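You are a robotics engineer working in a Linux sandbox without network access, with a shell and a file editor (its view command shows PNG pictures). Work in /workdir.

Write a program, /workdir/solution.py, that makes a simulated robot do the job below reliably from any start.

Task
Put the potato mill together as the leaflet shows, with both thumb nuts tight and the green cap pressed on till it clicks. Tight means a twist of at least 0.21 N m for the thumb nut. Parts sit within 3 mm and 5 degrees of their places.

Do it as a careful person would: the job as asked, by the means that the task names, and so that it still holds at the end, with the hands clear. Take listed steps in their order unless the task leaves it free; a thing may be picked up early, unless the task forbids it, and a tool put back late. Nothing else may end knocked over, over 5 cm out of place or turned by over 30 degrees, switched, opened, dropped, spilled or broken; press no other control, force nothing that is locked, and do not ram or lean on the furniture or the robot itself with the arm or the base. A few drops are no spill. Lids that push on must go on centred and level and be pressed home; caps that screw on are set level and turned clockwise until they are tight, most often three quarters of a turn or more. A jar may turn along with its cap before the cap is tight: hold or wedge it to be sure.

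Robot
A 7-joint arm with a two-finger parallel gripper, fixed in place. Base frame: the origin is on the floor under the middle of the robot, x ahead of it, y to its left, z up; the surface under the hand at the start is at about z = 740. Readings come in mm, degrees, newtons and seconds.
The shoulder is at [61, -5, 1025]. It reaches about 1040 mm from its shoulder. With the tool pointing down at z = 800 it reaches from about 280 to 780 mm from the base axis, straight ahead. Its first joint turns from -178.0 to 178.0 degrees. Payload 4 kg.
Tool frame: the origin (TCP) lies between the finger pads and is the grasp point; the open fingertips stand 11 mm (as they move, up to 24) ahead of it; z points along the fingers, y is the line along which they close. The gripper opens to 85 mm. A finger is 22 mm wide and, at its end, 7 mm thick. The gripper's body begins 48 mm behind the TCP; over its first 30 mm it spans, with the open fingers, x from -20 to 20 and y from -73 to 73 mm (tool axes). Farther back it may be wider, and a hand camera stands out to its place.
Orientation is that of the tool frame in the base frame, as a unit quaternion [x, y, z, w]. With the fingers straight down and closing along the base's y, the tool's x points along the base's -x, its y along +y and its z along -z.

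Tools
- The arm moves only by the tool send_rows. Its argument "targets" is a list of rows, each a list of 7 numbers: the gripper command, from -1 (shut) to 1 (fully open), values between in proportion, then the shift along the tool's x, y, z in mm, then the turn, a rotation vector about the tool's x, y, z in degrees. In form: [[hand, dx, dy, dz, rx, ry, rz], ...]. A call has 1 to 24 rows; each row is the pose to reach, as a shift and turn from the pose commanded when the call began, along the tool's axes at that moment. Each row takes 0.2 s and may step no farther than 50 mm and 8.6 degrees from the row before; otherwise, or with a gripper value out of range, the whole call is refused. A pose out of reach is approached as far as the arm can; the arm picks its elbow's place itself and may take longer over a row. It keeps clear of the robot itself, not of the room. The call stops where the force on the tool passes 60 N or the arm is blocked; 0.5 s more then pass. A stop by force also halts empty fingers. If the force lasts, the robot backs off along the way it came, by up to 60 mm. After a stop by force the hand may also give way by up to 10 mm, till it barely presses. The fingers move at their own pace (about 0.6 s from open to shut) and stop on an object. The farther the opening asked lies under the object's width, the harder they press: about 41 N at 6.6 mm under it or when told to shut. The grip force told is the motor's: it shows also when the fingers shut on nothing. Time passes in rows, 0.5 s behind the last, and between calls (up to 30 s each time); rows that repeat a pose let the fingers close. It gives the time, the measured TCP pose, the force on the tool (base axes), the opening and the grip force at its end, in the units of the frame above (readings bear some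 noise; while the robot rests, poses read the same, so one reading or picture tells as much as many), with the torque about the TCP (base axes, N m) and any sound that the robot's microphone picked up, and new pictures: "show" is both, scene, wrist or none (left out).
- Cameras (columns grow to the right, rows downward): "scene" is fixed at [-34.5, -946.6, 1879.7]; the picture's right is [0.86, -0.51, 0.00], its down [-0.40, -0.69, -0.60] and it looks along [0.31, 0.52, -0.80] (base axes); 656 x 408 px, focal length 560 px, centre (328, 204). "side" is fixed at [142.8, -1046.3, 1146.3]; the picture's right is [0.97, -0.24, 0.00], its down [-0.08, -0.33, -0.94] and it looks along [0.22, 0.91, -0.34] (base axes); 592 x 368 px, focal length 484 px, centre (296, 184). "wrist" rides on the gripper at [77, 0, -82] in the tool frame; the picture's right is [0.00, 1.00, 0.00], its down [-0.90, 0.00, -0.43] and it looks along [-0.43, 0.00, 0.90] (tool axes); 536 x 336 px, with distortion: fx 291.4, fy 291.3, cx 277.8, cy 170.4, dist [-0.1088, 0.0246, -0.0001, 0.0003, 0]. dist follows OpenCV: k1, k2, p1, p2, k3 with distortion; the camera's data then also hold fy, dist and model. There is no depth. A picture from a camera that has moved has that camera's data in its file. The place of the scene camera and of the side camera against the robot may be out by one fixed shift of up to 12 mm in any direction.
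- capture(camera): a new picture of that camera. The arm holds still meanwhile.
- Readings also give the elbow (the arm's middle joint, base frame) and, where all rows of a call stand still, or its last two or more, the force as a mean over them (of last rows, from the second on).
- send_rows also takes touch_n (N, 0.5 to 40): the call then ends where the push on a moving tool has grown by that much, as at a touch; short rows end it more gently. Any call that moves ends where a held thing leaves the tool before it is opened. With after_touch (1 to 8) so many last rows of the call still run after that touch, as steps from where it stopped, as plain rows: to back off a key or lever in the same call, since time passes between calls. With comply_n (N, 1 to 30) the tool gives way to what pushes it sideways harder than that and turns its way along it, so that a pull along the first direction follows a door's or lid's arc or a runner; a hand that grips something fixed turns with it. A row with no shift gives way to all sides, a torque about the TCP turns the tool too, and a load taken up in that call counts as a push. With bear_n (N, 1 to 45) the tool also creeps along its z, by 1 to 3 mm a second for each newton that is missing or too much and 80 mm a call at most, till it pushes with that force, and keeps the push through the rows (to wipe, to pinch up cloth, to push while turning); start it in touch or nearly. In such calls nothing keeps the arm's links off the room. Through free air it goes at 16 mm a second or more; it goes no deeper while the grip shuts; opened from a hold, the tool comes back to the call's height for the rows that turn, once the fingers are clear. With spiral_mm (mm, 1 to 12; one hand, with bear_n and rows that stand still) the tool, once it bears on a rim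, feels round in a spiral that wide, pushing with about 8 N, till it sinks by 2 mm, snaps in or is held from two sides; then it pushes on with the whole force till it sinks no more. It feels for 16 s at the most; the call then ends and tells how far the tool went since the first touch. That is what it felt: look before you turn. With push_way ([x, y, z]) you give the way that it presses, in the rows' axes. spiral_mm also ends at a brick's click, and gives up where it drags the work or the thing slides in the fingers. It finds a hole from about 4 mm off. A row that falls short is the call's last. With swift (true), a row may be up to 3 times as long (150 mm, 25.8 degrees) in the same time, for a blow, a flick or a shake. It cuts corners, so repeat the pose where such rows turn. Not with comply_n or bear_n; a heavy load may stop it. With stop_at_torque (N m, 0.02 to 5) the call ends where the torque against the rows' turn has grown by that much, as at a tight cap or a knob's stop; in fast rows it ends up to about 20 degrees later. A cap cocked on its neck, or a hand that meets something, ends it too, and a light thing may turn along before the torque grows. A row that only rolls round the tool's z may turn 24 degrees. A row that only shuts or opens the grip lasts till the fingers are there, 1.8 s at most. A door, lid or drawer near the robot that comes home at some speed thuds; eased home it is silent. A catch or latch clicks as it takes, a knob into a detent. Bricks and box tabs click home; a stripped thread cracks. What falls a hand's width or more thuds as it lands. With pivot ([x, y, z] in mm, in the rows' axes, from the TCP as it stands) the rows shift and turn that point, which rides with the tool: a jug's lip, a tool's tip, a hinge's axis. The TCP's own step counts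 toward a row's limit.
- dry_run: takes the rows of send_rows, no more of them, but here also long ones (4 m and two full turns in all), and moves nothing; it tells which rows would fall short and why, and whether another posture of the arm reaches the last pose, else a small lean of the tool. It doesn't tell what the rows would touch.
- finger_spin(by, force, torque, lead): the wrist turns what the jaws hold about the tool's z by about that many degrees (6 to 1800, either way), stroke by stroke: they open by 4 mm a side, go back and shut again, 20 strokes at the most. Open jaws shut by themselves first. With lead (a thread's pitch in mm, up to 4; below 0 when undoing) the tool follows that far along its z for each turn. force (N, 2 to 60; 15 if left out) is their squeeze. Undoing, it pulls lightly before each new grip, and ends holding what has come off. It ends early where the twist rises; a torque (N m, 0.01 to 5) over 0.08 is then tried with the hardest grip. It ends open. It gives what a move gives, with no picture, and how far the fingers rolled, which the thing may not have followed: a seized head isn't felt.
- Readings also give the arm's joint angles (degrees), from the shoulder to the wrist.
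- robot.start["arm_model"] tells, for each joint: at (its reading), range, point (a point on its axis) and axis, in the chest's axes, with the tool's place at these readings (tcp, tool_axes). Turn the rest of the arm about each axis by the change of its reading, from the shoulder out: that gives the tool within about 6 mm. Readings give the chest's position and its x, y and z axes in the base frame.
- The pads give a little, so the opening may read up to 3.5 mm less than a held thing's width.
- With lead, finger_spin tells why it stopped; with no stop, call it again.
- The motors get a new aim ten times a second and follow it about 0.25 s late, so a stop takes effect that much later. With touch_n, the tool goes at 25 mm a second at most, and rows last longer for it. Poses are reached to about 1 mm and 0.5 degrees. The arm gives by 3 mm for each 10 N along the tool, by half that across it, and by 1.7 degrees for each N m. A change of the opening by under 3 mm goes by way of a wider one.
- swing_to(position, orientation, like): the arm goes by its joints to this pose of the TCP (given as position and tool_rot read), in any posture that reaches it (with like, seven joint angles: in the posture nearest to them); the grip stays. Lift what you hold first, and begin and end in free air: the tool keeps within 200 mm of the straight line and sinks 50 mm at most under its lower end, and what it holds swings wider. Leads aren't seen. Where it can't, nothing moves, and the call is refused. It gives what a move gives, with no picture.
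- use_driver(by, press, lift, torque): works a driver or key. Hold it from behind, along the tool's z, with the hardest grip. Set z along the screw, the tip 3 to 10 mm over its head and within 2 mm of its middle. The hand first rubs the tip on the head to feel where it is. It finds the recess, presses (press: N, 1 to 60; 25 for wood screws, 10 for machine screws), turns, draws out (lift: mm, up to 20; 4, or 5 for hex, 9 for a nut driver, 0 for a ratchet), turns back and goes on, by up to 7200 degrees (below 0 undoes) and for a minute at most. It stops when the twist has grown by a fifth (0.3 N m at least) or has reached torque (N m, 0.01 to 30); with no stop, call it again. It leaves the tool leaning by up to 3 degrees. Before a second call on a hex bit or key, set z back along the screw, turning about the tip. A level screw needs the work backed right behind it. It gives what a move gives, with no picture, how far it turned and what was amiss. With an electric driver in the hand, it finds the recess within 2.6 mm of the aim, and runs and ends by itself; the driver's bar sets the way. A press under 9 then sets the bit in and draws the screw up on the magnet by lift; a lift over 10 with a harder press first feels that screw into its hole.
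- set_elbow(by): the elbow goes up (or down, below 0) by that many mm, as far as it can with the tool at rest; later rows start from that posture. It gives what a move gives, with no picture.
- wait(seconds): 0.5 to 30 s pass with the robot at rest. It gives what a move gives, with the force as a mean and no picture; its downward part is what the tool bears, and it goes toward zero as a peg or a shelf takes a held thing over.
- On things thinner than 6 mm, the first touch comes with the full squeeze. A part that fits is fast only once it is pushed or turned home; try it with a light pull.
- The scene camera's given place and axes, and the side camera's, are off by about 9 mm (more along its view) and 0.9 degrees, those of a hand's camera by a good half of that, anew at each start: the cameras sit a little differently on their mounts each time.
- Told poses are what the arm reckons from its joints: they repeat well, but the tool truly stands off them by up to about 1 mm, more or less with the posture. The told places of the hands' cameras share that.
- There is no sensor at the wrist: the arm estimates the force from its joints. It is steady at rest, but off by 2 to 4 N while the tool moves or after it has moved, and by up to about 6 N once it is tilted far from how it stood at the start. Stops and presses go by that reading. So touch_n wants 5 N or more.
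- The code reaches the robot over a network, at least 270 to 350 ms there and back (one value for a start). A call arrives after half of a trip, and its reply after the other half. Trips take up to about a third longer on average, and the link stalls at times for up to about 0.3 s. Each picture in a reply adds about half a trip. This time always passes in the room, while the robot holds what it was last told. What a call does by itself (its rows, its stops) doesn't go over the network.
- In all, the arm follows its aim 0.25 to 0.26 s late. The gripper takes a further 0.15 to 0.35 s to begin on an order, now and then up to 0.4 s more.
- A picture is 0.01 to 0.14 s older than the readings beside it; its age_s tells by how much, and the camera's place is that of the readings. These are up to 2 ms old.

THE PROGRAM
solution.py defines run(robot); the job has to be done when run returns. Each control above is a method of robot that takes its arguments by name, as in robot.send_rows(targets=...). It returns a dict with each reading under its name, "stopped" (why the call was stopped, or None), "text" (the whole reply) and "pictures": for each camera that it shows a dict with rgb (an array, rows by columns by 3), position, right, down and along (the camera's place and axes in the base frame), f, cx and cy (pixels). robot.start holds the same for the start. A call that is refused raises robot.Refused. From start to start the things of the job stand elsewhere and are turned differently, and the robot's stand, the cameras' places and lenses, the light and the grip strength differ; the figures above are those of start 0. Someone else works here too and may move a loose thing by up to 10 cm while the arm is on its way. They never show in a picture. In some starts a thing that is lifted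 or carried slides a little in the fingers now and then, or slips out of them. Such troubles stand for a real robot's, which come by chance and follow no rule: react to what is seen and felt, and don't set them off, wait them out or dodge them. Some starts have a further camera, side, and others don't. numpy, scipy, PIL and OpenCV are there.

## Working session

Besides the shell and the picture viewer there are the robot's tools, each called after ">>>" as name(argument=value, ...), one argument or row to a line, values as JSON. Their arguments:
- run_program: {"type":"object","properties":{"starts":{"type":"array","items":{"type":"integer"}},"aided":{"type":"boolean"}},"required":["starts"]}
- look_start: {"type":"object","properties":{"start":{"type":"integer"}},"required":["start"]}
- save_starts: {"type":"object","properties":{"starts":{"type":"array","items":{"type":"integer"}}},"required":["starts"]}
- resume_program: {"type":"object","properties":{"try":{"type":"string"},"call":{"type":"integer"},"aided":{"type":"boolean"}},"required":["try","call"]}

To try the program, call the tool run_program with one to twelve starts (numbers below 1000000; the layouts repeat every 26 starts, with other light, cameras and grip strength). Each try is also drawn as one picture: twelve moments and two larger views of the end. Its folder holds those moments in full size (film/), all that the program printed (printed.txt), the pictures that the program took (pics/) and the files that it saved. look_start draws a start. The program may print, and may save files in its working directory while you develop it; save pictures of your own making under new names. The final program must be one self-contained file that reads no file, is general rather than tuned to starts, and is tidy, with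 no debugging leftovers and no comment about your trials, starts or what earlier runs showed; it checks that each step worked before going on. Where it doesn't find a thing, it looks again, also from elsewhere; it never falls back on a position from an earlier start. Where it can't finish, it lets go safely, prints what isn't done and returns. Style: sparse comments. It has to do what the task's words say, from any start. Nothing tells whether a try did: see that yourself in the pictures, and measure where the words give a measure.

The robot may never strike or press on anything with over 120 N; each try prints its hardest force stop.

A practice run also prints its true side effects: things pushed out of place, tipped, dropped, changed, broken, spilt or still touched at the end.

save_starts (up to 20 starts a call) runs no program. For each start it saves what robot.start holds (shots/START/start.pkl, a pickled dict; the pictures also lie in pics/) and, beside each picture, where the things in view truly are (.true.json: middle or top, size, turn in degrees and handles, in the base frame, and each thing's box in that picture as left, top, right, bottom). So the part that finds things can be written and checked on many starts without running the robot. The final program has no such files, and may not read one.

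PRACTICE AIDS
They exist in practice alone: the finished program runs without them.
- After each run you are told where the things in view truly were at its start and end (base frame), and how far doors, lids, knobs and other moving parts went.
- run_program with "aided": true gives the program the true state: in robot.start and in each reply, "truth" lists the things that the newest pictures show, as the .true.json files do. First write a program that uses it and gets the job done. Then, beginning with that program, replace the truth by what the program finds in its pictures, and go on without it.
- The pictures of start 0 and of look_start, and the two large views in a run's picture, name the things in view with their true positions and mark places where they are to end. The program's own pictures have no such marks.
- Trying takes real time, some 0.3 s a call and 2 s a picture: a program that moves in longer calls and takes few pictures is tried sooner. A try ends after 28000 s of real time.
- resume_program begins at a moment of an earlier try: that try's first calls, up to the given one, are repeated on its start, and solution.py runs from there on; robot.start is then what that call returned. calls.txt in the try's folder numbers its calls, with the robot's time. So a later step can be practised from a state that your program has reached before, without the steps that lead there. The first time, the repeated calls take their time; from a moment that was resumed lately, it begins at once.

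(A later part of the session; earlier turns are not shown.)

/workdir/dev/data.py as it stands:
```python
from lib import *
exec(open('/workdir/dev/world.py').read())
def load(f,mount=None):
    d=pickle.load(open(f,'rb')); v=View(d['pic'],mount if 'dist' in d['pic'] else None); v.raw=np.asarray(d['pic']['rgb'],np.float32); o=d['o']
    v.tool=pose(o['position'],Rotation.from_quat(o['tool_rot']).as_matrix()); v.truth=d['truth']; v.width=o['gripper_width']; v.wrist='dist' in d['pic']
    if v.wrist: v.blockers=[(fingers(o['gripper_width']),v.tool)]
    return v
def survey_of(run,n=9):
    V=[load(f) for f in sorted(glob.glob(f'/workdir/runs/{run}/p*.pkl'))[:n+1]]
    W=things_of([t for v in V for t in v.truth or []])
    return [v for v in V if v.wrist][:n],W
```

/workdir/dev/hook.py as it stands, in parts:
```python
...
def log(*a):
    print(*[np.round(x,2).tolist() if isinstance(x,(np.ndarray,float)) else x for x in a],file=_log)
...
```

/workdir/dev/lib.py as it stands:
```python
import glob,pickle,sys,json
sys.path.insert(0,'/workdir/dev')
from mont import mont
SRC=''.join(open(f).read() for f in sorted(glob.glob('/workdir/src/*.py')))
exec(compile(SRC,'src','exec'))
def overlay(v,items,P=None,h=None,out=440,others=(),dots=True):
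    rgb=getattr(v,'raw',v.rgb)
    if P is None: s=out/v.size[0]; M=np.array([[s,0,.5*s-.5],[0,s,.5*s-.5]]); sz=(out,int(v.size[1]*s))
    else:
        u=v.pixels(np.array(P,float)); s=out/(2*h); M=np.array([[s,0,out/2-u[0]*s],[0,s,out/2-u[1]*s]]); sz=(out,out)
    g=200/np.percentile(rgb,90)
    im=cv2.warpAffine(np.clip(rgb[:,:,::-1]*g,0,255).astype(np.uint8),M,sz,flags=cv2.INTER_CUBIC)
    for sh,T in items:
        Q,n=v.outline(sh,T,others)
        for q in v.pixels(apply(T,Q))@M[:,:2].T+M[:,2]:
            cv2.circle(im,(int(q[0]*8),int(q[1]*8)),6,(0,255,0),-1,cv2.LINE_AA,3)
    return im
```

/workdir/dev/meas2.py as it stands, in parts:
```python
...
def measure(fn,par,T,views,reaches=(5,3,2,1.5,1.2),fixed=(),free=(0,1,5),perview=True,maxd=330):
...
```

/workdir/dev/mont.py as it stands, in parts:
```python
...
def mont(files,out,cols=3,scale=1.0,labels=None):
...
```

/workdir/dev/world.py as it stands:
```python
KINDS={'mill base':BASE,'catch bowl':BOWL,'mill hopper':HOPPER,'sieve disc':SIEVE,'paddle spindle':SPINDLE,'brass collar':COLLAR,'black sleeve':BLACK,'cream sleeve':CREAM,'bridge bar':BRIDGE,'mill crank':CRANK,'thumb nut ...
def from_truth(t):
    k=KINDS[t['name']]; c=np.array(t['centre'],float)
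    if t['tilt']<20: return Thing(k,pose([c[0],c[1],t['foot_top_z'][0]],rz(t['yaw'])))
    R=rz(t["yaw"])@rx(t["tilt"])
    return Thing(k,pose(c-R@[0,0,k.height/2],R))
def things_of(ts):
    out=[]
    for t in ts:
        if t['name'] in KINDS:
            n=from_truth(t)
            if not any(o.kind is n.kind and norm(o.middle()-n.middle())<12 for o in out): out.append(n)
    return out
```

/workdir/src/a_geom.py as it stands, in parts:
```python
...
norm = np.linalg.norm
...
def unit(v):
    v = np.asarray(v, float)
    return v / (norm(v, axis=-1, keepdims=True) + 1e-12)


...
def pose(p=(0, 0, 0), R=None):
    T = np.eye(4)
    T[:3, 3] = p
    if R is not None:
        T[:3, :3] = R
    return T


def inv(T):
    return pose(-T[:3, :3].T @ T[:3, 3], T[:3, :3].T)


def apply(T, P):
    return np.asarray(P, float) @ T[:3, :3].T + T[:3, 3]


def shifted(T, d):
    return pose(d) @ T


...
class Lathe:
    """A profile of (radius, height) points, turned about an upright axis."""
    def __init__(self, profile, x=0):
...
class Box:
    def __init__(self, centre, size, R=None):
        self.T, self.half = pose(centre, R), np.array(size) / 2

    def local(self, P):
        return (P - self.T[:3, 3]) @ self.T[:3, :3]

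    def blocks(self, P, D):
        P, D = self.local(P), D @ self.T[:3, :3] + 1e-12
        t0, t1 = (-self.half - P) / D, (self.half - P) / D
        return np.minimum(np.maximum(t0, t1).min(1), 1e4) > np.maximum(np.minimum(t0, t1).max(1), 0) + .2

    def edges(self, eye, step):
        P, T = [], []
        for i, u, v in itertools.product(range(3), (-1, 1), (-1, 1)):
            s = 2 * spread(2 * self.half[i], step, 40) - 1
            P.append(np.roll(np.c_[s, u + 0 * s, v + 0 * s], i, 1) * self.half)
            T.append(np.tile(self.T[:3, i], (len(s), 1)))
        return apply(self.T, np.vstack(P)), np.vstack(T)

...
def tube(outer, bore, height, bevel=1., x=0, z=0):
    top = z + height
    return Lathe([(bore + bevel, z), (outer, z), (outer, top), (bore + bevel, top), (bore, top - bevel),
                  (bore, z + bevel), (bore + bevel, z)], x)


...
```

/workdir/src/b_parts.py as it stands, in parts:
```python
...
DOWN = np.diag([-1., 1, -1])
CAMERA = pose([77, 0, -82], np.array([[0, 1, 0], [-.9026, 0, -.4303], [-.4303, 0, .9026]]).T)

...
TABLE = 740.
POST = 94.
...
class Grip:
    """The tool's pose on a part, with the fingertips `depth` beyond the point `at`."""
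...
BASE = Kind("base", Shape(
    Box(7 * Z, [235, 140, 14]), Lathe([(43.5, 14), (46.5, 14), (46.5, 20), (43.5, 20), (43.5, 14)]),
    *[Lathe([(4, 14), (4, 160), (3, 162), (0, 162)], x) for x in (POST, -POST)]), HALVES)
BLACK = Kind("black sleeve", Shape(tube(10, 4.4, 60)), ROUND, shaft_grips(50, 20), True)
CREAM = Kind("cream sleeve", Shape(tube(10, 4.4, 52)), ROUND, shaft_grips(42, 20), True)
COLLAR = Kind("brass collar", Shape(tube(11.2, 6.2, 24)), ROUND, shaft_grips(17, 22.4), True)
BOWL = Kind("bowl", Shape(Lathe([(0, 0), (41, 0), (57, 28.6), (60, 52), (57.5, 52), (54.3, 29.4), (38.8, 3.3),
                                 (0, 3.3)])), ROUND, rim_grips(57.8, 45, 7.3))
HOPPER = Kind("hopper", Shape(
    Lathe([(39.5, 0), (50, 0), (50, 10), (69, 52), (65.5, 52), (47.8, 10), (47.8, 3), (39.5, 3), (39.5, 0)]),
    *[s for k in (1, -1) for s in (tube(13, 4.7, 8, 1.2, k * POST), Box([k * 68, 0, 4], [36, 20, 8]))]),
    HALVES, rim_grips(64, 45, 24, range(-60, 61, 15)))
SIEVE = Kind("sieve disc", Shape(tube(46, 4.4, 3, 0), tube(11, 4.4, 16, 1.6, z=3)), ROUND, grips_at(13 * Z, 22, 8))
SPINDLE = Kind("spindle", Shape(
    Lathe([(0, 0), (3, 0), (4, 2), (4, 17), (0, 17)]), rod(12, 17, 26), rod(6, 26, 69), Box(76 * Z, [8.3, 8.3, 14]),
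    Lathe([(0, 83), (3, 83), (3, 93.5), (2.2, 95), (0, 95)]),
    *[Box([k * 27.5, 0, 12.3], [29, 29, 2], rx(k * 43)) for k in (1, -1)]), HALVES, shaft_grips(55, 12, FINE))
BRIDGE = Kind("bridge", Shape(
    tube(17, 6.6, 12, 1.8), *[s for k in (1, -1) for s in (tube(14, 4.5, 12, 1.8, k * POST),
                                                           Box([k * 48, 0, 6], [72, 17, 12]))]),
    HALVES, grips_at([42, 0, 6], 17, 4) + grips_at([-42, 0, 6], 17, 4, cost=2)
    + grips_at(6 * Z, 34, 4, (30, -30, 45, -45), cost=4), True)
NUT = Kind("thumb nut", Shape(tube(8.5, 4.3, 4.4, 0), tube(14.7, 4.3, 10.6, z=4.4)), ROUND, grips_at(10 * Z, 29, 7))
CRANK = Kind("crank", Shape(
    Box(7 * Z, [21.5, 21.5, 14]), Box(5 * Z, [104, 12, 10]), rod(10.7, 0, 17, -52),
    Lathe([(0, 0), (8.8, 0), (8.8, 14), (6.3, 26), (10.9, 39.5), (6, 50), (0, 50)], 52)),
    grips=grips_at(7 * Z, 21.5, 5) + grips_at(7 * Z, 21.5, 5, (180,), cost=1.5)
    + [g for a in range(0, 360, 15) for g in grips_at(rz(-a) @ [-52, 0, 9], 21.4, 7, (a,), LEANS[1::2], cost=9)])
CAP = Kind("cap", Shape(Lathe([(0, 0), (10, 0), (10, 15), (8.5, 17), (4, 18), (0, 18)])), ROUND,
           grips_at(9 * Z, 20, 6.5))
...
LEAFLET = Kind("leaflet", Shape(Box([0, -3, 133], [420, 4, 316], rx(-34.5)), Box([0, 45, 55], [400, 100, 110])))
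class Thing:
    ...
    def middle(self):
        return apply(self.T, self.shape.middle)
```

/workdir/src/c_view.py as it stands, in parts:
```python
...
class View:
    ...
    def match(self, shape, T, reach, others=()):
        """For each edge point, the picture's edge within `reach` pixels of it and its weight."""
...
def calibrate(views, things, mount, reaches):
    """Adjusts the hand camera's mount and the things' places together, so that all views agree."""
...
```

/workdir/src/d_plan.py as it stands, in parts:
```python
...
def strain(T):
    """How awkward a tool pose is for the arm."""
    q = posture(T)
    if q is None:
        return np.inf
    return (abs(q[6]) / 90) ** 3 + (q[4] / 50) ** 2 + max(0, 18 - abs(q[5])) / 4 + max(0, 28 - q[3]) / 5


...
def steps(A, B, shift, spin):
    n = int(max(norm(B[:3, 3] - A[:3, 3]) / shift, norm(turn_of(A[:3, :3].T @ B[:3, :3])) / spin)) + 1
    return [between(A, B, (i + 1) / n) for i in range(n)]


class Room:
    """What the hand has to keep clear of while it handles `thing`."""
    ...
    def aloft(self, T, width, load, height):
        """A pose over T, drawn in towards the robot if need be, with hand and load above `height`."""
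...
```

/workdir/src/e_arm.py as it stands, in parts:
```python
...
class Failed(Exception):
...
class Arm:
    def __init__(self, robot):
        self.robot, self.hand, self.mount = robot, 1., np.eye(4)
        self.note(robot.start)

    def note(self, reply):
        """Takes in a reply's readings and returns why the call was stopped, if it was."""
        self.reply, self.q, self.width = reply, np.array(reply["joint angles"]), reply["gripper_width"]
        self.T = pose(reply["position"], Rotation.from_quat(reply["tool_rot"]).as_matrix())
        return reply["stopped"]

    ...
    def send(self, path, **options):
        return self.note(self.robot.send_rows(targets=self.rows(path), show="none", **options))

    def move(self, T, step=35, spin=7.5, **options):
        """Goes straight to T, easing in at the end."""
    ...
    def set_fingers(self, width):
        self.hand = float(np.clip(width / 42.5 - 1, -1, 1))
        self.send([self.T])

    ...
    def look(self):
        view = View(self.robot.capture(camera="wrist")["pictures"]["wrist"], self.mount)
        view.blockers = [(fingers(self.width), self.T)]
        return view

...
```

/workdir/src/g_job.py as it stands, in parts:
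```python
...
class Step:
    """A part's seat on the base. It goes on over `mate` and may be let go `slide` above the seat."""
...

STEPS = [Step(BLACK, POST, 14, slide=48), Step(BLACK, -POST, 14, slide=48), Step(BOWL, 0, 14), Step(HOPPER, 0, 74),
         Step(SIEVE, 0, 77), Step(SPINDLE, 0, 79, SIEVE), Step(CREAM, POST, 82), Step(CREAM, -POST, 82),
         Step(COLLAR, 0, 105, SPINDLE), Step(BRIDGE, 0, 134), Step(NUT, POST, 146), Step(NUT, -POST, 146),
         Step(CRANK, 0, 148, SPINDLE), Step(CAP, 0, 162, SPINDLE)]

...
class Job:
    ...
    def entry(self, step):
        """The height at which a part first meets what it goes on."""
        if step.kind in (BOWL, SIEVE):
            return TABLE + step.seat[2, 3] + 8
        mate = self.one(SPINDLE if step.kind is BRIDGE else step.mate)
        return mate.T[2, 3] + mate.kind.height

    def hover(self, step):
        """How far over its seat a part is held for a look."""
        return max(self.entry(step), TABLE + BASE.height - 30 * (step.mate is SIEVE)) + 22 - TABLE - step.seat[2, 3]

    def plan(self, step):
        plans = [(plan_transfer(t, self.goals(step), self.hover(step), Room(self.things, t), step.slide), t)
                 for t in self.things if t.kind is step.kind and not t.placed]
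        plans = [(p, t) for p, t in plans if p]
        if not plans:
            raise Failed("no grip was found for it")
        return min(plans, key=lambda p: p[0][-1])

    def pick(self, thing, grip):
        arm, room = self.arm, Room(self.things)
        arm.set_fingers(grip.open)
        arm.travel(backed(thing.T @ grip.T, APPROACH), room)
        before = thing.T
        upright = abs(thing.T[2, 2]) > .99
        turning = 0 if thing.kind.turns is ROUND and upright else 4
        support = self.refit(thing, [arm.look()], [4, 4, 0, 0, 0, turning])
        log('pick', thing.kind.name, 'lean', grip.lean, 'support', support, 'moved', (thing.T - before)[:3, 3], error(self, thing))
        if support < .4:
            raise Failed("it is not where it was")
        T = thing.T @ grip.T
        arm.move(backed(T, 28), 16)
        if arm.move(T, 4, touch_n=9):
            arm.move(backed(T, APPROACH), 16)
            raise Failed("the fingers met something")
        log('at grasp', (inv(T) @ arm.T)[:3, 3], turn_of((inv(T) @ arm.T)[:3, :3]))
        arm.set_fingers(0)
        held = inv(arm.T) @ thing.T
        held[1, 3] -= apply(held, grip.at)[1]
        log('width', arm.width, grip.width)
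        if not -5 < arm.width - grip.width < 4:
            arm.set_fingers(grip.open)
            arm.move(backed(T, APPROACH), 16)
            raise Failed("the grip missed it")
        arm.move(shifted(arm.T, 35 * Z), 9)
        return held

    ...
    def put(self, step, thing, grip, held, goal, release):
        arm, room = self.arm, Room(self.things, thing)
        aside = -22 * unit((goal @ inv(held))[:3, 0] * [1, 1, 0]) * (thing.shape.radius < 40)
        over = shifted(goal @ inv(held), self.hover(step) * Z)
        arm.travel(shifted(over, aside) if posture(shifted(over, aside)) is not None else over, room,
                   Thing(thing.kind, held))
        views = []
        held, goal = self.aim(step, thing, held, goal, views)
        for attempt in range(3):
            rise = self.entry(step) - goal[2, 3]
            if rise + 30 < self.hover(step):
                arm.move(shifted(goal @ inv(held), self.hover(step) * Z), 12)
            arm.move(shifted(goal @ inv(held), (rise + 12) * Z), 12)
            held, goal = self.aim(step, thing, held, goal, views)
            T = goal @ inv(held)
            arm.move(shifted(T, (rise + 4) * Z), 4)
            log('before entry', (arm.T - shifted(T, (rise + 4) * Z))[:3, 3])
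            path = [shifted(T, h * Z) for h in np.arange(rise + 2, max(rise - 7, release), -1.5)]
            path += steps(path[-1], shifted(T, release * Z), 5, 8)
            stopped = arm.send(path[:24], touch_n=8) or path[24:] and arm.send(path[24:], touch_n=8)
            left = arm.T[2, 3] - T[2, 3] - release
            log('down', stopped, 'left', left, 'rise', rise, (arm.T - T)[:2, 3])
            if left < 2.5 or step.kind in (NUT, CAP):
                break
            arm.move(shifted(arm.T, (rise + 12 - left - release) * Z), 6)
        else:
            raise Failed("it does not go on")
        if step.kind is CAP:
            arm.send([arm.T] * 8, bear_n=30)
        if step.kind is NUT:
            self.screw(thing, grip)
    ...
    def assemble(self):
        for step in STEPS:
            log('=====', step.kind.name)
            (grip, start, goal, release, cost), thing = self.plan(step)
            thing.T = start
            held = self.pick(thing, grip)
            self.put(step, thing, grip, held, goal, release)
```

View /workdir/view/a.png

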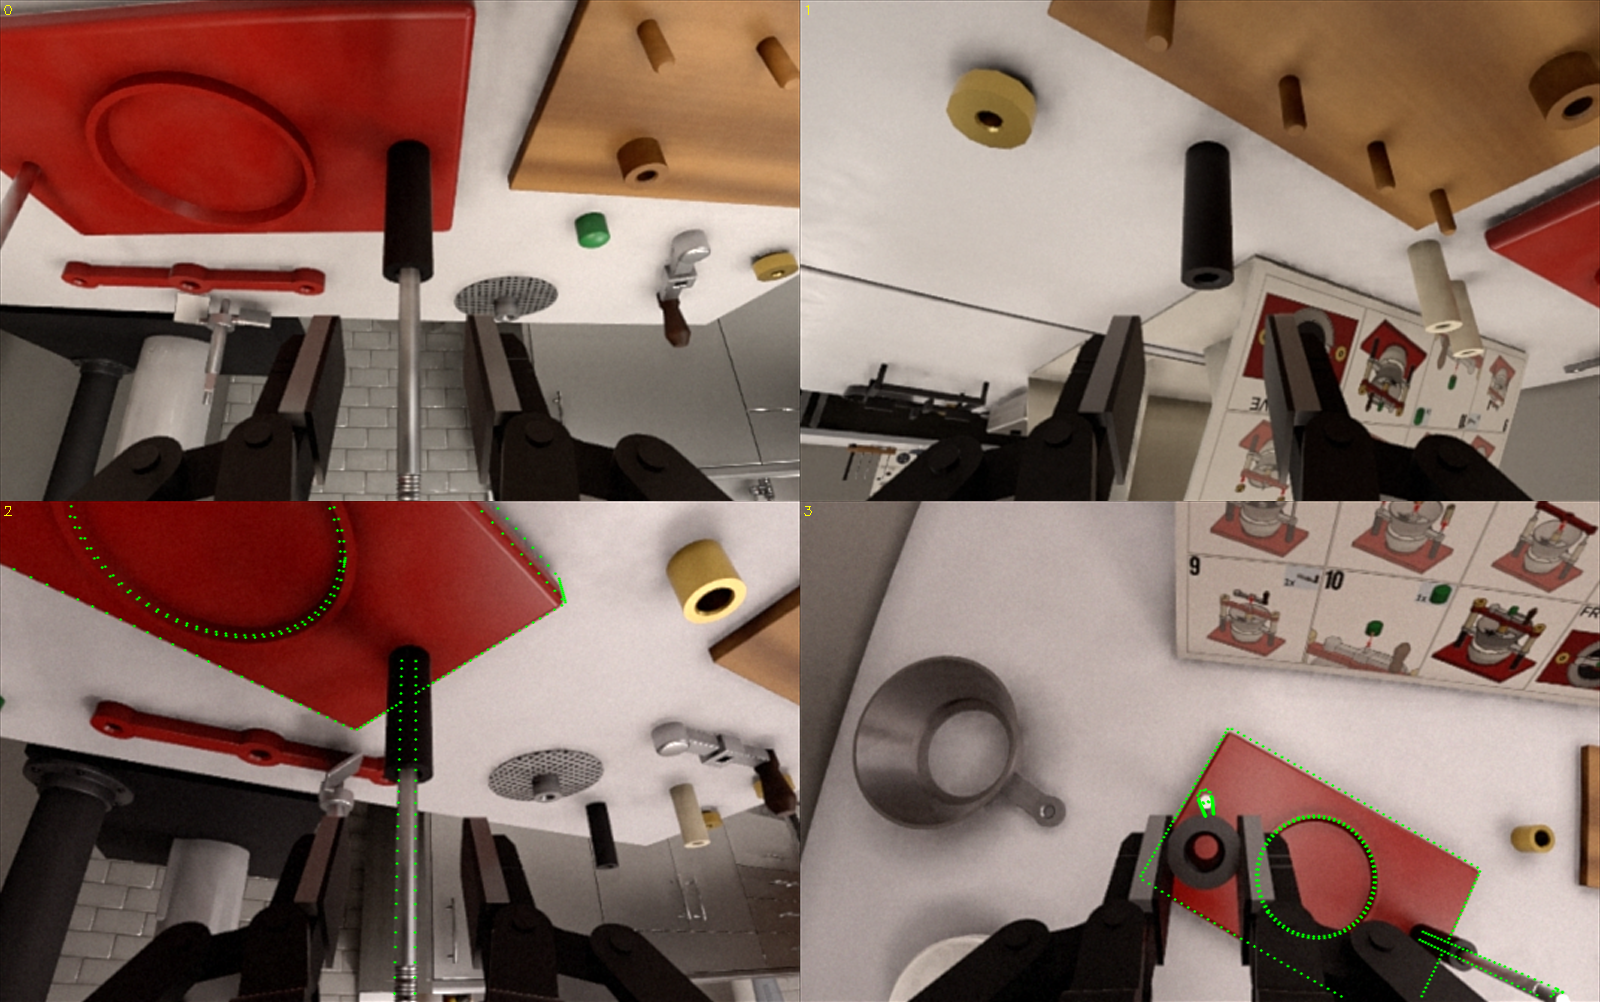

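```bash
cd /workdir && python - <<'EOF'
s=open('src/a_geom.py').read()
s=s.replace('''    def __init__(self, centre, size, R=None):
        self.T, self.half = pose(centre, R), np.array(size) / 2
''','''    def __init__(self, centre, size, R=None, rounding=0):
        self.T, self.half, self.rounding = pose(centre, R), np.array(size) / 2, rounding
''')
s=s.replace('''        t0, t1 = (-self.half - P) / D, (self.half - P) / D
''','''        half = self.half - .45 * self.rounding
        t0, t1 = (-half - P) / D, (half - P) / D
''')
s=s.replace('''            P.append(np.roll(np.c_[s, u + 0 * s, v + 0 * s], i, 1) * self.half)
''','''            edge = np.roll(np.c_[s, u + 0 * s, v + 0 * s], i, 1) * (self.half - self.rounding)
            if self.rounding:
                out = unit(np.cross(np.eye(3)[i], self.local(eye) - edge))
                facing = np.sign(out * np.roll([0, u, v], i)).sum(1, keepdims=True)
                edge += self.rounding * out * np.trunc(facing / 2)
            P.append(edge)
''')
open('src/a_geom.py','w').write(s)
EOF
cat > /tmp/a.py <<'EOF'
import sys,time; sys.path.insert(0,'dev')
from data import *
from meas2 import measure
np.set_printoptions(suppress=True,linewidth=200)
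def base(p): return [Box([0,0,(p.t+p.b)/2],[p.L,p.W,p.t-p.b],rounding=p.r),Lathe([(p.ri,p.t),(p.ro,p.t),(p.ro,p.h),(p.ri,p.h),(p.ri,p.t)])]+[Lathe([(p.pr,p.t),(p.pr,p.cz),(p.tr,p.top),(0,p.top)],x) for x in(p.px,-p.px)]
ims=[]
for s in (0,1,6):
    m=np.load(f'runs/009_start{s}/mount.npy'); fs=sorted(glob.glob(f'runs/009_start{s}/p*.pkl'))
    V=[load(f,m) for f in fs]; W=things_of([t for v in V[:9] for t in v.truth]); b=[t for t in W if t.kind is BASE][0]
    m=calibrate(V[:9],[t for t in W if t.kind not in(BASE,LEAFLET)],m,(3,2,1.5,1.2))
    V=[load(f,m) for f in fs][:13]
    for v in V[10:12]: v.blockers.append((BLACK.shape,v.tool@inv(Grip(50*Z,20,8,-36).T)))
    V[12].blockers.append((BLACK.shape,b.T@pose([94,0,18])))
    sh,Ts,vs=measure(base,dict(t=18,b=3,r=2.5,L=235,W=140,ri=43.5,ro=47.5,h=24,pr=4,cz=160,tr=3,top=162,px=94),b.T,V,maxd=520,reaches=(3,2,1.5,1.2))
    v,T=vs[-1],Ts[-1]
    ims.append(overlay(v,[(sh,T)],apply(T,[20,0,18]),150,out=620))
    ims.append(overlay(v,[],apply(T,[20,0,18]),150,out=620))
mont(ims[::2]+ims[1::2],'view/a.png',3)
EOF
python /tmp/a.py
```

```text
base 11 views {'t': 18.0, 'b': 3.0, 'r': 2.5, 'L': 235.0, 'W': 140.0, 'ri': 43.5, 'ro': 47.5, 'h': 24.0, 'pr': 4.0, 'cz': 160.0, 'tr': 3.0, 'top': 162.0, 'px': 94.0} pose [0. 0. 0.] viewshift [0. 0. 0.]
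base 10 views {'t': 18.2, 'b': 4.5, 'r': 4.1, 'L': 234.1, 'W': 139.5, 'ri': 43.2, 'ro': 46.5, 'h': 24.2, 'pr': 3.3, 'cz': 160.9, 'tr': 3.1, 'top': 161.3, 'px': 93.9} pose [ 0.8 -2.6  0.2] viewshift [0.09 0.13 0.1 ]
base 13 views {'t': 18.0, 'b': 3.0, 'r': 2.5, 'L': 235.0, 'W': 140.0, 'ri': 43.5, 'ro': 47.5, 'h': 24.0, 'pr': 4.0, 'cz': 160.0, 'tr': 3.0, 'top': 162.0, 'px': 94.0} pose [0. 0. 0.] viewshift [0. 0. 0.]
```

View /workdir/view/a.png

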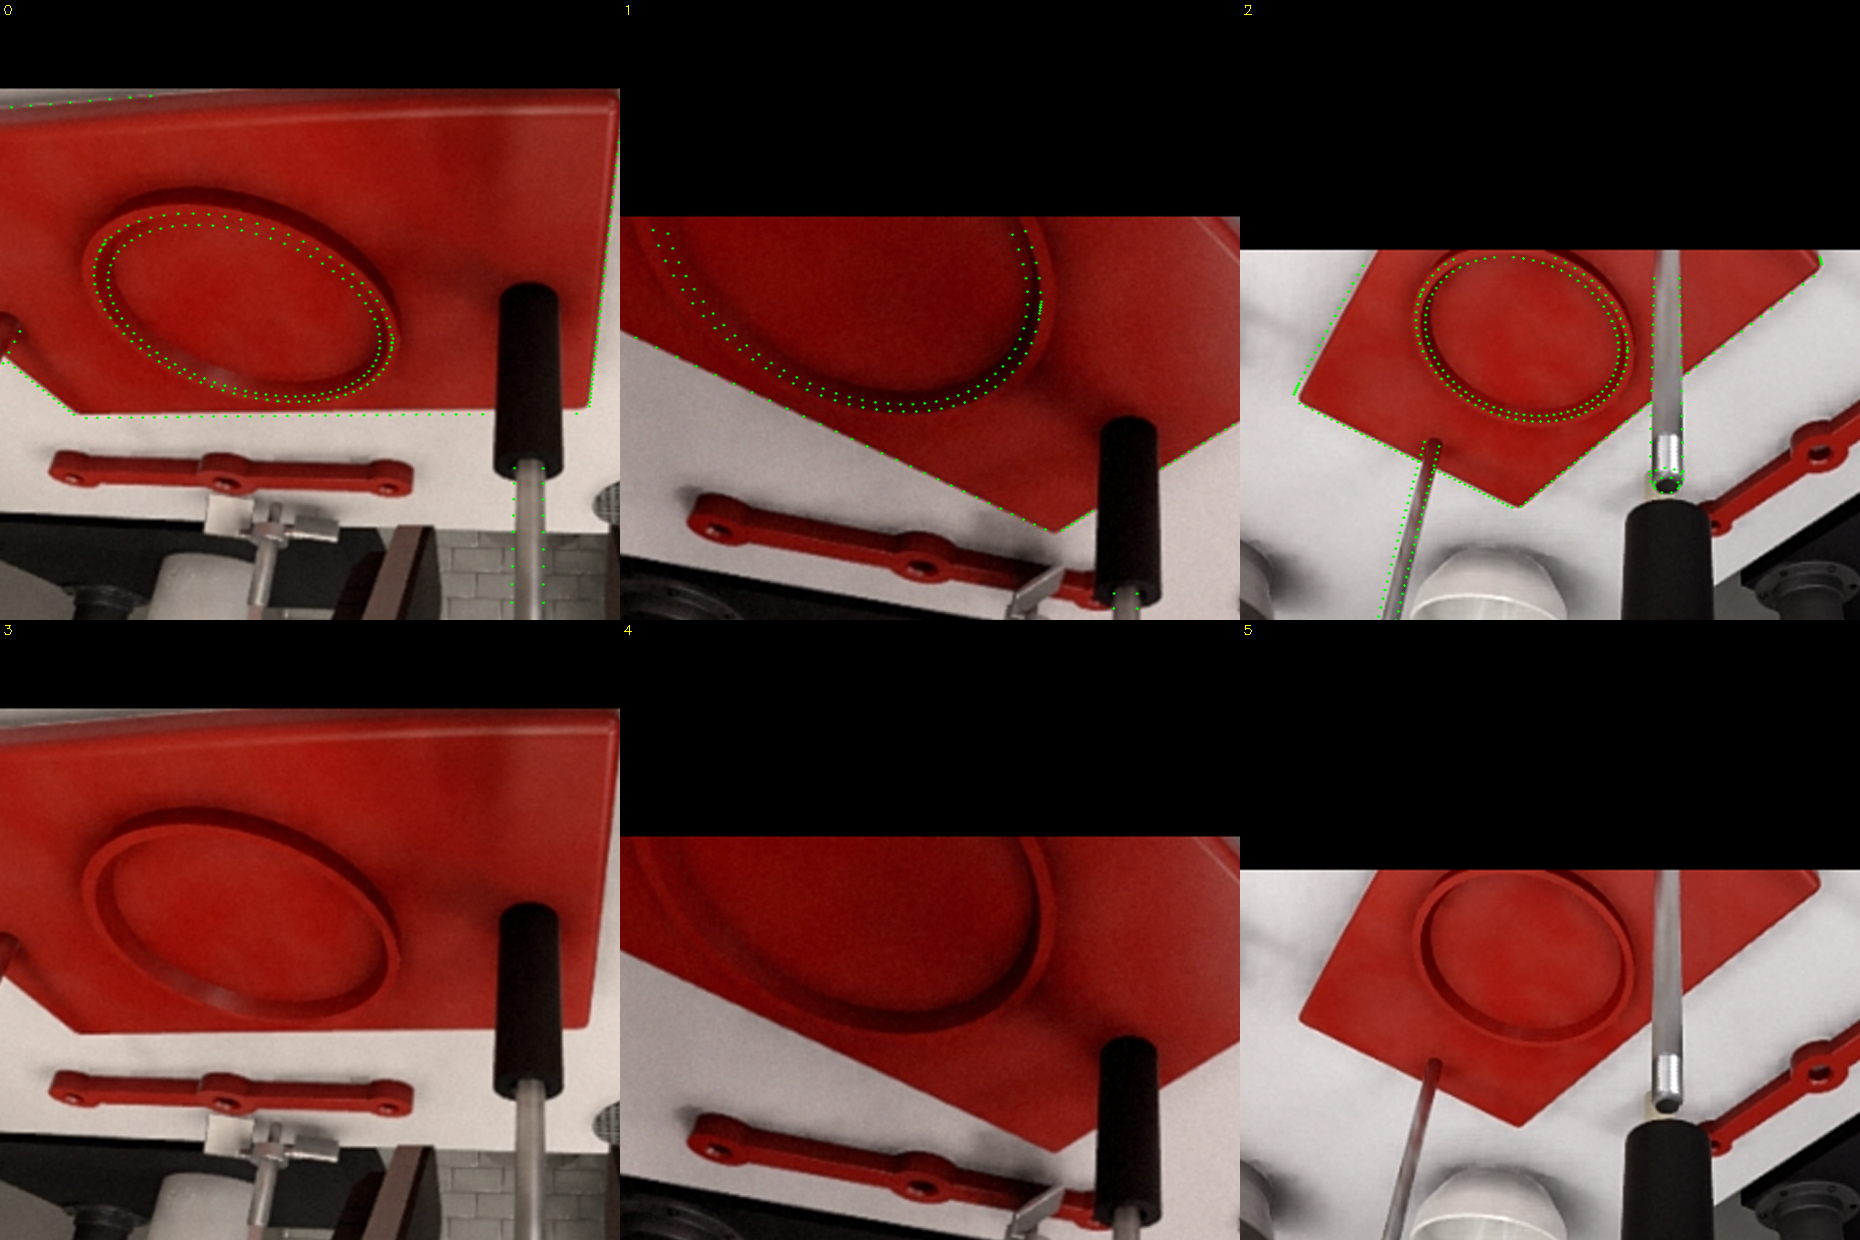

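```bash
cd /workdir && python - <<'EOF'
s=open('/tmp/a.py').read()
s=s.replace("ri=43.5,ro=47.5","ri=46,ro=50").replace("r=2.5","r=3").replace("b=3,","b=4,")
s=s.replace("    v,T=vs[-1]","    print([v.match(sh,T,3)[3].sum().round() for v,T in zip(vs,Ts)])\n    v,T=vs[-1]")
open('/tmp/a.py','w').write(s)
EOF
python /tmp/a.py; sed -n 50,80p dev/meas2.py | head -5
```

```text
base 11 views {'t': 18.0, 'b': 4.0, 'r': 3.0, 'L': 235.0, 'W': 140.0, 'ri': 46.0, 'ro': 50.0, 'h': 24.0, 'pr': 4.0, 'cz': 160.0, 'tr': 3.0, 'top': 162.0, 'px': 94.0} pose [0. 0. 0.] viewshift [0. 0. 0.]
[np.float32(352.0), np.float32(51.0), np.float32(188.0), np.float32(365.0), np.float32(207.0), np.float32(166.0), np.float32(210.0), np.float32(254.0), np.float32(227.0), np.float32(148.0), np.float32(213.0)]
base 10 views {'t': 18.2, 'b': 3.7, 'r': 3.8, 'L': 234.1, 'W': 139.3, 'ri': 46.4, 'ro': 50.0, 'h': 24.7, 'pr': 3.3, 'cz': 160.9, 'tr': 3.2, 'top': 161.2, 'px': 94.0} pose [ 0.9 -2.6  0.2] viewshift [0.09 0.1  0.05]
[np.float32(340.0), np.float32(1.0), np.float32(156.0), np.float32(29.0), np.float32(354.0), np.float32(226.0), np.float32(174.0), np.float32(220.0), np.float32(229.0), np.float32(143.0)]
base 13 views {'t': 17.4, 'b': 4.9, 'r': 3.8, 'L': 234.4, 'W': 139.1, 'ri': 46.4, 'ro': 49.8, 'h': 24.2, 'pr': 3.9, 'cz': 159.4, 'tr': 2.9, 'top': 161.8, 'px': 94.1} pose [-0.7 -1.4  0.4] viewshift [0.21 0.15 0.09]
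[np.float32(360.0), np.float32(0.0), np.float32(240.0), np.float32(204.0), np.float32(364.0), np.float32(187.0), np.float32(157.0), np.float32(215.0), np.float32(240.0), np.float32(241.0), np.float32(210.0), np.float32(272.0), np.float32(272.0)]
    return Shape(*fn(un(x))),[TT(x,i) for i in range(nv)],views
Tp=lambda x,y,a,z=740: pose([x,y,z],rz(a))
def show(res,k=2,h=None):
    sh,Ts,views=res; out=[]
    sc=[len(v.outline(sh,T)[0]) for v,T in zip(views,Ts)]
```

```bash
cd /workdir && python - <<'EOF'
import re
def sub(f,a,b,n=1):
    s=open(f).read(); assert a in s,(f,a); open(f,'w').write(s.replace(a,b))
sub('src/b_parts.py','''    Box(7 * Z, [235, 140, 14]), Lathe([(43.5, 14), (46.5, 14), (46.5, 20), (43.5, 20), (43.5, 14)]),
    *[Lathe([(4, 14),''','''    Box(11 * Z, [234.5, 139.5, 14], rounding=3.7), tube(50, 46.3, 6.3, 0, z=18),
    *[Lathe([(4, 18),''')
sub('src/b_parts.py','pose([77, 0, -82]','pose([76.8, 0, -81.6]')
sub('src/a_geom.py','''    return Lathe([(bore + bevel, z), (outer, z), (outer, top), (bore + bevel, top), (bore, top - bevel),
                  (bore, z + bevel), (bore + bevel, z)], x)''','''    inside = [(bore, top - bevel), (bore, z + bevel)] if bevel else []
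    return Lathe([(bore + bevel, z), (outer, z), (outer, top), (bore + bevel, top), *inside, (bore + bevel, z)], x)''')
sub('src/d_plan.py','max(0, 18 - abs(q[5])) / 4','np.clip(28 - q[5], 0, 30) / 5')
sub('src/e_arm.py','''self.robot, self.hand, self.mount = robot, 1., np.eye(4)''','''self.robot, self.hand, self.mount, self.bias = robot, 1., np.eye(4), np.zeros(3)
        self.loaded = False''')
sub('src/e_arm.py','''        self.T = pose(reply["position"], Rotation.from_quat(reply["tool_rot"]).as_matrix())
''','''        self.T = pose(reply["position"] + self.bias, Rotation.from_quat(reply["tool_rot"]).as_matrix())
        if self.loaded and (self.width < 1 or "left the tool" in (reply["stopped"] or "")):
            self.loaded = False
            raise Failed("it slipped out of the fingers")
''')
sub('src/e_arm.py','''        self.hand = float(np.clip(width / 42.5 - 1, -1, 1))
''','''        self.hand, self.loaded = float(np.clip(width / 42.5 - 1, -1, 1)), False
''')
sub('src/e_arm.py','''        view.blockers = [''','''        offset = (view.told @ inv(CAMERA))[:3, 3] - self.T[:3, 3]
        self.bias, self.T = self.bias + offset, shifted(self.T, offset)
        view.blockers = [''')
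sub('src/g_job.py','''STEPS = [Step(BLACK, POST, 14, slide=48), Step(BLACK, -POST, 14, slide=48), Step(BOWL, 0, 14), Step(HOPPER, 0, 74),
         Step(SIEVE, 0, 77), Step(SPINDLE, 0, 79, SIEVE), Step(CREAM, POST, 82), Step(CREAM, -POST, 82),
         Step(COLLAR, 0, 105, SPINDLE), Step(BRIDGE, 0, 134), Step(NUT, POST, 146), Step(NUT, -POST, 146),
         Step(CRANK, 0, 148, SPINDLE), Step(CAP, 0, 162, SPINDLE)]''','''STEPS = [Step(BLACK, POST, 18, slide=48), Step(BLACK, -POST, 18, slide=48), Step(BOWL, 0, 18), Step(HOPPER, 0, 78),
         Step(SIEVE, 0, 81), Step(SPINDLE, 0, 83, SIEVE), Step(CREAM, POST, 86), Step(CREAM, -POST, 86),
         Step(COLLAR, 0, 109, SPINDLE), Step(BRIDGE, 0, 138), Step(NUT, POST, 150), Step(NUT, -POST, 150),
         Step(CRANK, 0, 152, SPINDLE), Step(CAP, 0, 166, SPINDLE)]''')
sub('src/g_job.py','''        arm.move(shifted(arm.T, 35 * Z), 9)''','''        arm.loaded = True
        arm.move(shifted(arm.T, 35 * Z), 9)''')
sub('src/g_job.py','''        for attempt in range(3):
            rise = self.entry(step) - goal[2, 3]
            if rise + 30 < self.hover(step):
                arm.move(shifted(goal @ inv(held), self.hover(step) * Z), 12)
''','''        rise = self.entry(step) - goal[2, 3]
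        if rise + 30 < self.hover(step):
            arm.move(shifted(goal @ inv(held), self.hover(step) * Z), 12)
        for attempt in range(3):
''')
sub('src/g_job.py','''            path = [shifted(T, h * Z) for h in np.arange(rise + 2, max(rise - 7, release), -1.5)]
            path += steps(path[-1], shifted(T, release * Z), 5, 8)
            stopped = arm.send(path[:24], touch_n=8) or path[24:] and arm.send(path[24:], touch_n=8)
''','''            stopped = arm.move(shifted(T, max(rise - 7, release) * Z), 1.6, touch_n=10)
            if not stopped and rise - 7 > release:
                stopped = arm.move(shifted(T, (release + 6) * Z), 5, touch_n=18) or arm.move(shifted(T, release * Z), 2, touch_n=12)
''')
sub('src/g_job.py','''            (grip, start, goal, release, cost), thing = self.plan(step)
            thing.T = start
            held = self.pick(thing, grip)
            self.put(step, thing, grip, held, goal, release)
''','''            for attempt in range(3):
                (grip, start, goal, release, cost), thing = self.plan(step)
                thing.T = start
                try:
                    held = self.pick(thing, grip)
                    self.put(step, thing, grip, held, goal, release)
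                    break
                except Failed as why:
                    log('TROUBLE', why)
                    if self.arm.loaded:
                        raise
                    relocate(self, thing)
            else:
                raise Failed("gave up")
''')
open('dev/run_aided.py','a').write('''
def relocate(job,thing):
    arm=job.arm; arm.set_fingers(30); room=Room(job.things,thing)
    arm.move(room.aloft(arm.T,30,None,TABLE+250))
    arm.robot.capture(camera='scene'); seen=list(arm.robot.truth); arm.look(); seen+=arm.robot.truth
    c=[t for t in things_of(seen) if t.kind is thing.kind and all(norm(t.middle()-o.middle())>12 for o in job.things if o is not thing and o.kind is t.kind)]
    if not c: raise Failed('lost')
    thing.T=c[0].T; log('relocated',thing.middle(),thing.T[:3,2])
''')
EOF
./build.sh dev/hook.py dev/world.py dev/run_aided.py
```

```text
999 solution.py
```

>>> run_program(
  starts=[0,1,6],
  aided=true,
)

```text
start 0: the program ran to its end; ended at 307 s after 165 calls; force stops 0; side effects: pm rotor is still touched; picture: runs/010_start0/film.png
truly, at the start (base frame, mm): mill base middle [440.0, -166.0, 821.0], turned -85.0 degrees; catch bowl middle [285.0, 186.0, 766.0], turned -26.0 degrees; mill hopper middle [505.0, 189.0, 766.0], turned -161.0 degrees; sieve disc middle [246.0, -359.0, 749.0], turned 101.0 degrees; paddle spindle middle [222.0, -105.0, 788.0], turned 73.0 degrees; brass collar middle [418.0, -561.0, 752.0], turned -116.0 degrees; black sleeve middle [570.0, -433.0, 770.0], turned -127.0 degrees; cream sleeve middle [572.0, -205.0, 766.0], turned -85.0 degrees; black sleeve middle [331.0, -244.0, 770.0], turned -90.0 degrees; cream sleeve middle [555.0, -277.0, 766.0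], turned 80.0 degrees; bridge bar middle [279.0, -95.0, 746.0], turned -89.0 degrees; mill crank middle [313.0, -484.0, 765.0], turned -156.0 degrees; thumb nut middle [339.0, -552.0, 747.0], turned -86.0 degrees; thumb nut middle [588.0, -518.0, 747.0], turned 164.0 degrees; end cap middle [375.0, -381.0, 749.0], turned 49.0 degrees; leaflet middle [709.0, -142.0, 873.0], turned -88.0 degrees
truly, at the end (base frame, mm): mill base middle [440.0, -166.0, 821.0], turned -85.0 degrees; catch bowl middle [439.0, -165.0, 784.0], turned -55.0 degrees; mill hopper middle [440.0, -165.0, 844.0], turned 95.0 degrees; sieve disc middle [441.0, -166.0, 831.0], turned 96.0 degrees; paddle spindle middle [440.0, -166.0, 897.0], turned 95.0 degrees; brass collar middle [418.0, -561.0, 752.0], turned -116.0 degrees; black sleeve middle [432.0, -72.0, 788.0], turned -99.0 degrees; cream sleeve middle [572.0, -205.0, 766.0], turned -85.0 degrees; black sleeve middle [448.0, -260.0, 788.0], turned -61.0 degrees; cream sleeve middle [555.0, -277.0, 766.0], turned 80.0 degrees; bridge bar middle [279.0, -95.0, 746.0], turned -89.0 degrees; mill crank middle [313.0, -484.0, 765.0], turned -156.0 degrees; thumb nut middle [339.0, -552.0, 747.0], turned -86.0 degrees; thumb nut middle [588.0, -518.0, 747.0], turned 164.0 degrees; end cap middle [375.0, -381.0, 749.0], turned 49.0 degrees; leaflet middle [709.0, -142.0, 873.0], turned -88.0 degrees
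failed it does not go on

start 1: the program ran to its end; ended at 447 s after 239 calls; force stops 0; side effects: pm collar is still touched; picture: runs/010_start1/film.png
truly, at the start (base frame, mm): mill base middle [55.0, 479.0, 821.0], turned -21.0 degrees; catch bowl middle [-178.0, 339.0, 766.0], turned -93.0 degrees; mill hopper middle [-252.0, 534.0, 766.0], turned -24.0 degrees; sieve disc middle [307.0, 342.0, 749.0], turned -4.0 degrees; paddle spindle middle [147.0, 306.0, 799.0], turned -82.0 degrees; brass collar middle [236.0, 534.0, 752.0], turned 71.0 degrees; black sleeve middle [228.0, 319.0, 770.0], turned -84.0 degrees; cream sleeve middle [439.0, 372.0, 766.0], turned -124.0 degrees; black sleeve middle [395.0, 310.0, 770.0], turned -165.0 degrees; cream sleeve middle [481.0, 531.0, 776.0], turned 54.0 degrees; bridge bar middle [89.0, 308.0, 746.0], turned 1.0 degrees; mill crank middle [393.0, 439.0, 765.0], turned 4.0 degrees; thumb nut middle [520.0, 338.0, 747.0], turned 104.0 degrees; thumb nut middle [496.0, 421.0, 747.0], turned -5.0 degrees; end cap middle [-88.0, 293.0, 749.0], turned 179.0 degrees; parts stand middle [391.0, 563.0, 756.0], turned -1.0 degrees
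truly, at the end (base frame, mm): mill base middle [55.0, 479.0, 821.0], turned -21.0 degrees; catch bowl middle [54.0, 479.0, 784.0], turned -67.0 degrees; mill hopper middle [54.0, 478.0, 844.0], turned -21.0 degrees; sieve disc middle [54.0, 477.0, 831.0], turned 9.0 degrees; paddle spindle middle [54.0, 478.0, 873.0], turned -21.0 degrees; brass collar middle [54.0, 477.0, 938.0], turned 173.0 degrees; black sleeve middle [-33.0, 512.0, 788.0], turned -11.0 degrees; cream sleeve middle [-32.0, 512.0, 852.0], turned -19.0 degrees; black sleeve middle [143.0, 445.0, 788.0], turned -108.0 degrees; cream sleeve middle [142.0, 445.0, 852.0], turned 145.0 degrees; bridge bar middle [89.0, 308.0, 746.0], turned 1.0 degrees; mill crank middle [393.0, 439.0, 765.0], turned 4.0 degrees; thumb nut middle [520.0, 338.0, 747.0], turned 104.0 degrees; thumb nut middle [496.0, 421.0, 747.0], turned -5.0 degrees; end cap middle [-88.0, 293.0, 749.0], turned 179.0 degrees; leaflet middle [120.0, 753.0, 873.0], turned 3.0 degrees
failed it does not go on

start 6: the program ran to its end; ended at 340 s after 169 calls; force stops 0; side effects: pm rotor is still touched; picture: runs/010_start6/film.png
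truly, at the start (base frame, mm): mill base middle [47.0, 468.0, 821.0], turned -9.0 degrees; catch bowl middle [-192.0, 389.0, 766.0], turned -45.0 degrees; mill hopper middle [-302.0, 601.0, 766.0], turned 9.0 degrees; sieve disc middle [270.0, 305.0, 749.0], turned 40.0 degrees; paddle spindle middle [-23.0, 617.0, 788.0], turned -169.0 degrees; brass collar middle [482.0, 428.0, 752.0], turned 15.0 degrees; black sleeve middle [126.0, 599.0, 770.0], turned -132.0 degrees; cream sleeve middle [-17.0, 349.0, 766.0], turned 157.0 degrees; black sleeve middle [252.0, 499.0, 780.0], turned -114.0 degrees; cream sleeve middle [177.0, 598.0, 766.0], turned -67.0 degrees; bridge bar middle [68.0, 292.0, 746.0], turned 176.0 degrees; mill crank middle [416.0, 339.0, 765.0], turned -179.0 degrees; thumb nut middle [417.0, 273.0, 747.0], turned 40.0 degrees; thumb nut middle [223.0, 414.0, 747.0], turned 117.0 degrees; end cap middle [67.0, 620.0, 749.0], turned -77.0 degrees; parts stand middle [335.0, 553.0, 756.0], turned 15.0 degrees
truly, at the end (base frame, mm): mill base middle [47.0, 468.0, 821.0], turned -9.0 degrees; catch bowl middle [46.0, 470.0, 784.0], turned 5.0 degrees; mill hopper middle [47.0, 469.0, 844.0], turned -9.0 degrees; sieve disc middle [48.0, 470.0, 831.0], turned 29.0 degrees; paddle spindle middle [48.0, 471.0, 899.0], turned 172.0 degrees; brass collar middle [482.0, 428.0, 752.0], turned 15.0 degrees; black sleeve middle [-46.0, 482.0, 788.0], turned -31.0 degrees; cream sleeve middle [-17.0, 349.0, 766.0], turned 157.0 degrees; black sleeve middle [140.0, 455.0, 788.0], turned -99.0 degrees; cream sleeve middle [177.0, 598.0, 766.0], turned -67.0 degrees; bridge bar middle [68.0, 292.0, 746.0], turned 176.0 degrees; mill crank middle [416.0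, 339.0, 765.0], turned -179.0 degrees; thumb nut middle [417.0, 273.0, 747.0], turned 40.0 degrees; thumb nut middle [223.0, 414.0, 747.0], turned 117.0 degrees; end cap middle [67.0, 620.0, 749.0], turned -77.0 degrees; leaflet middle [45.0, 759.0, 873.0], turned 0.0 degrees
failed it does not go on
```

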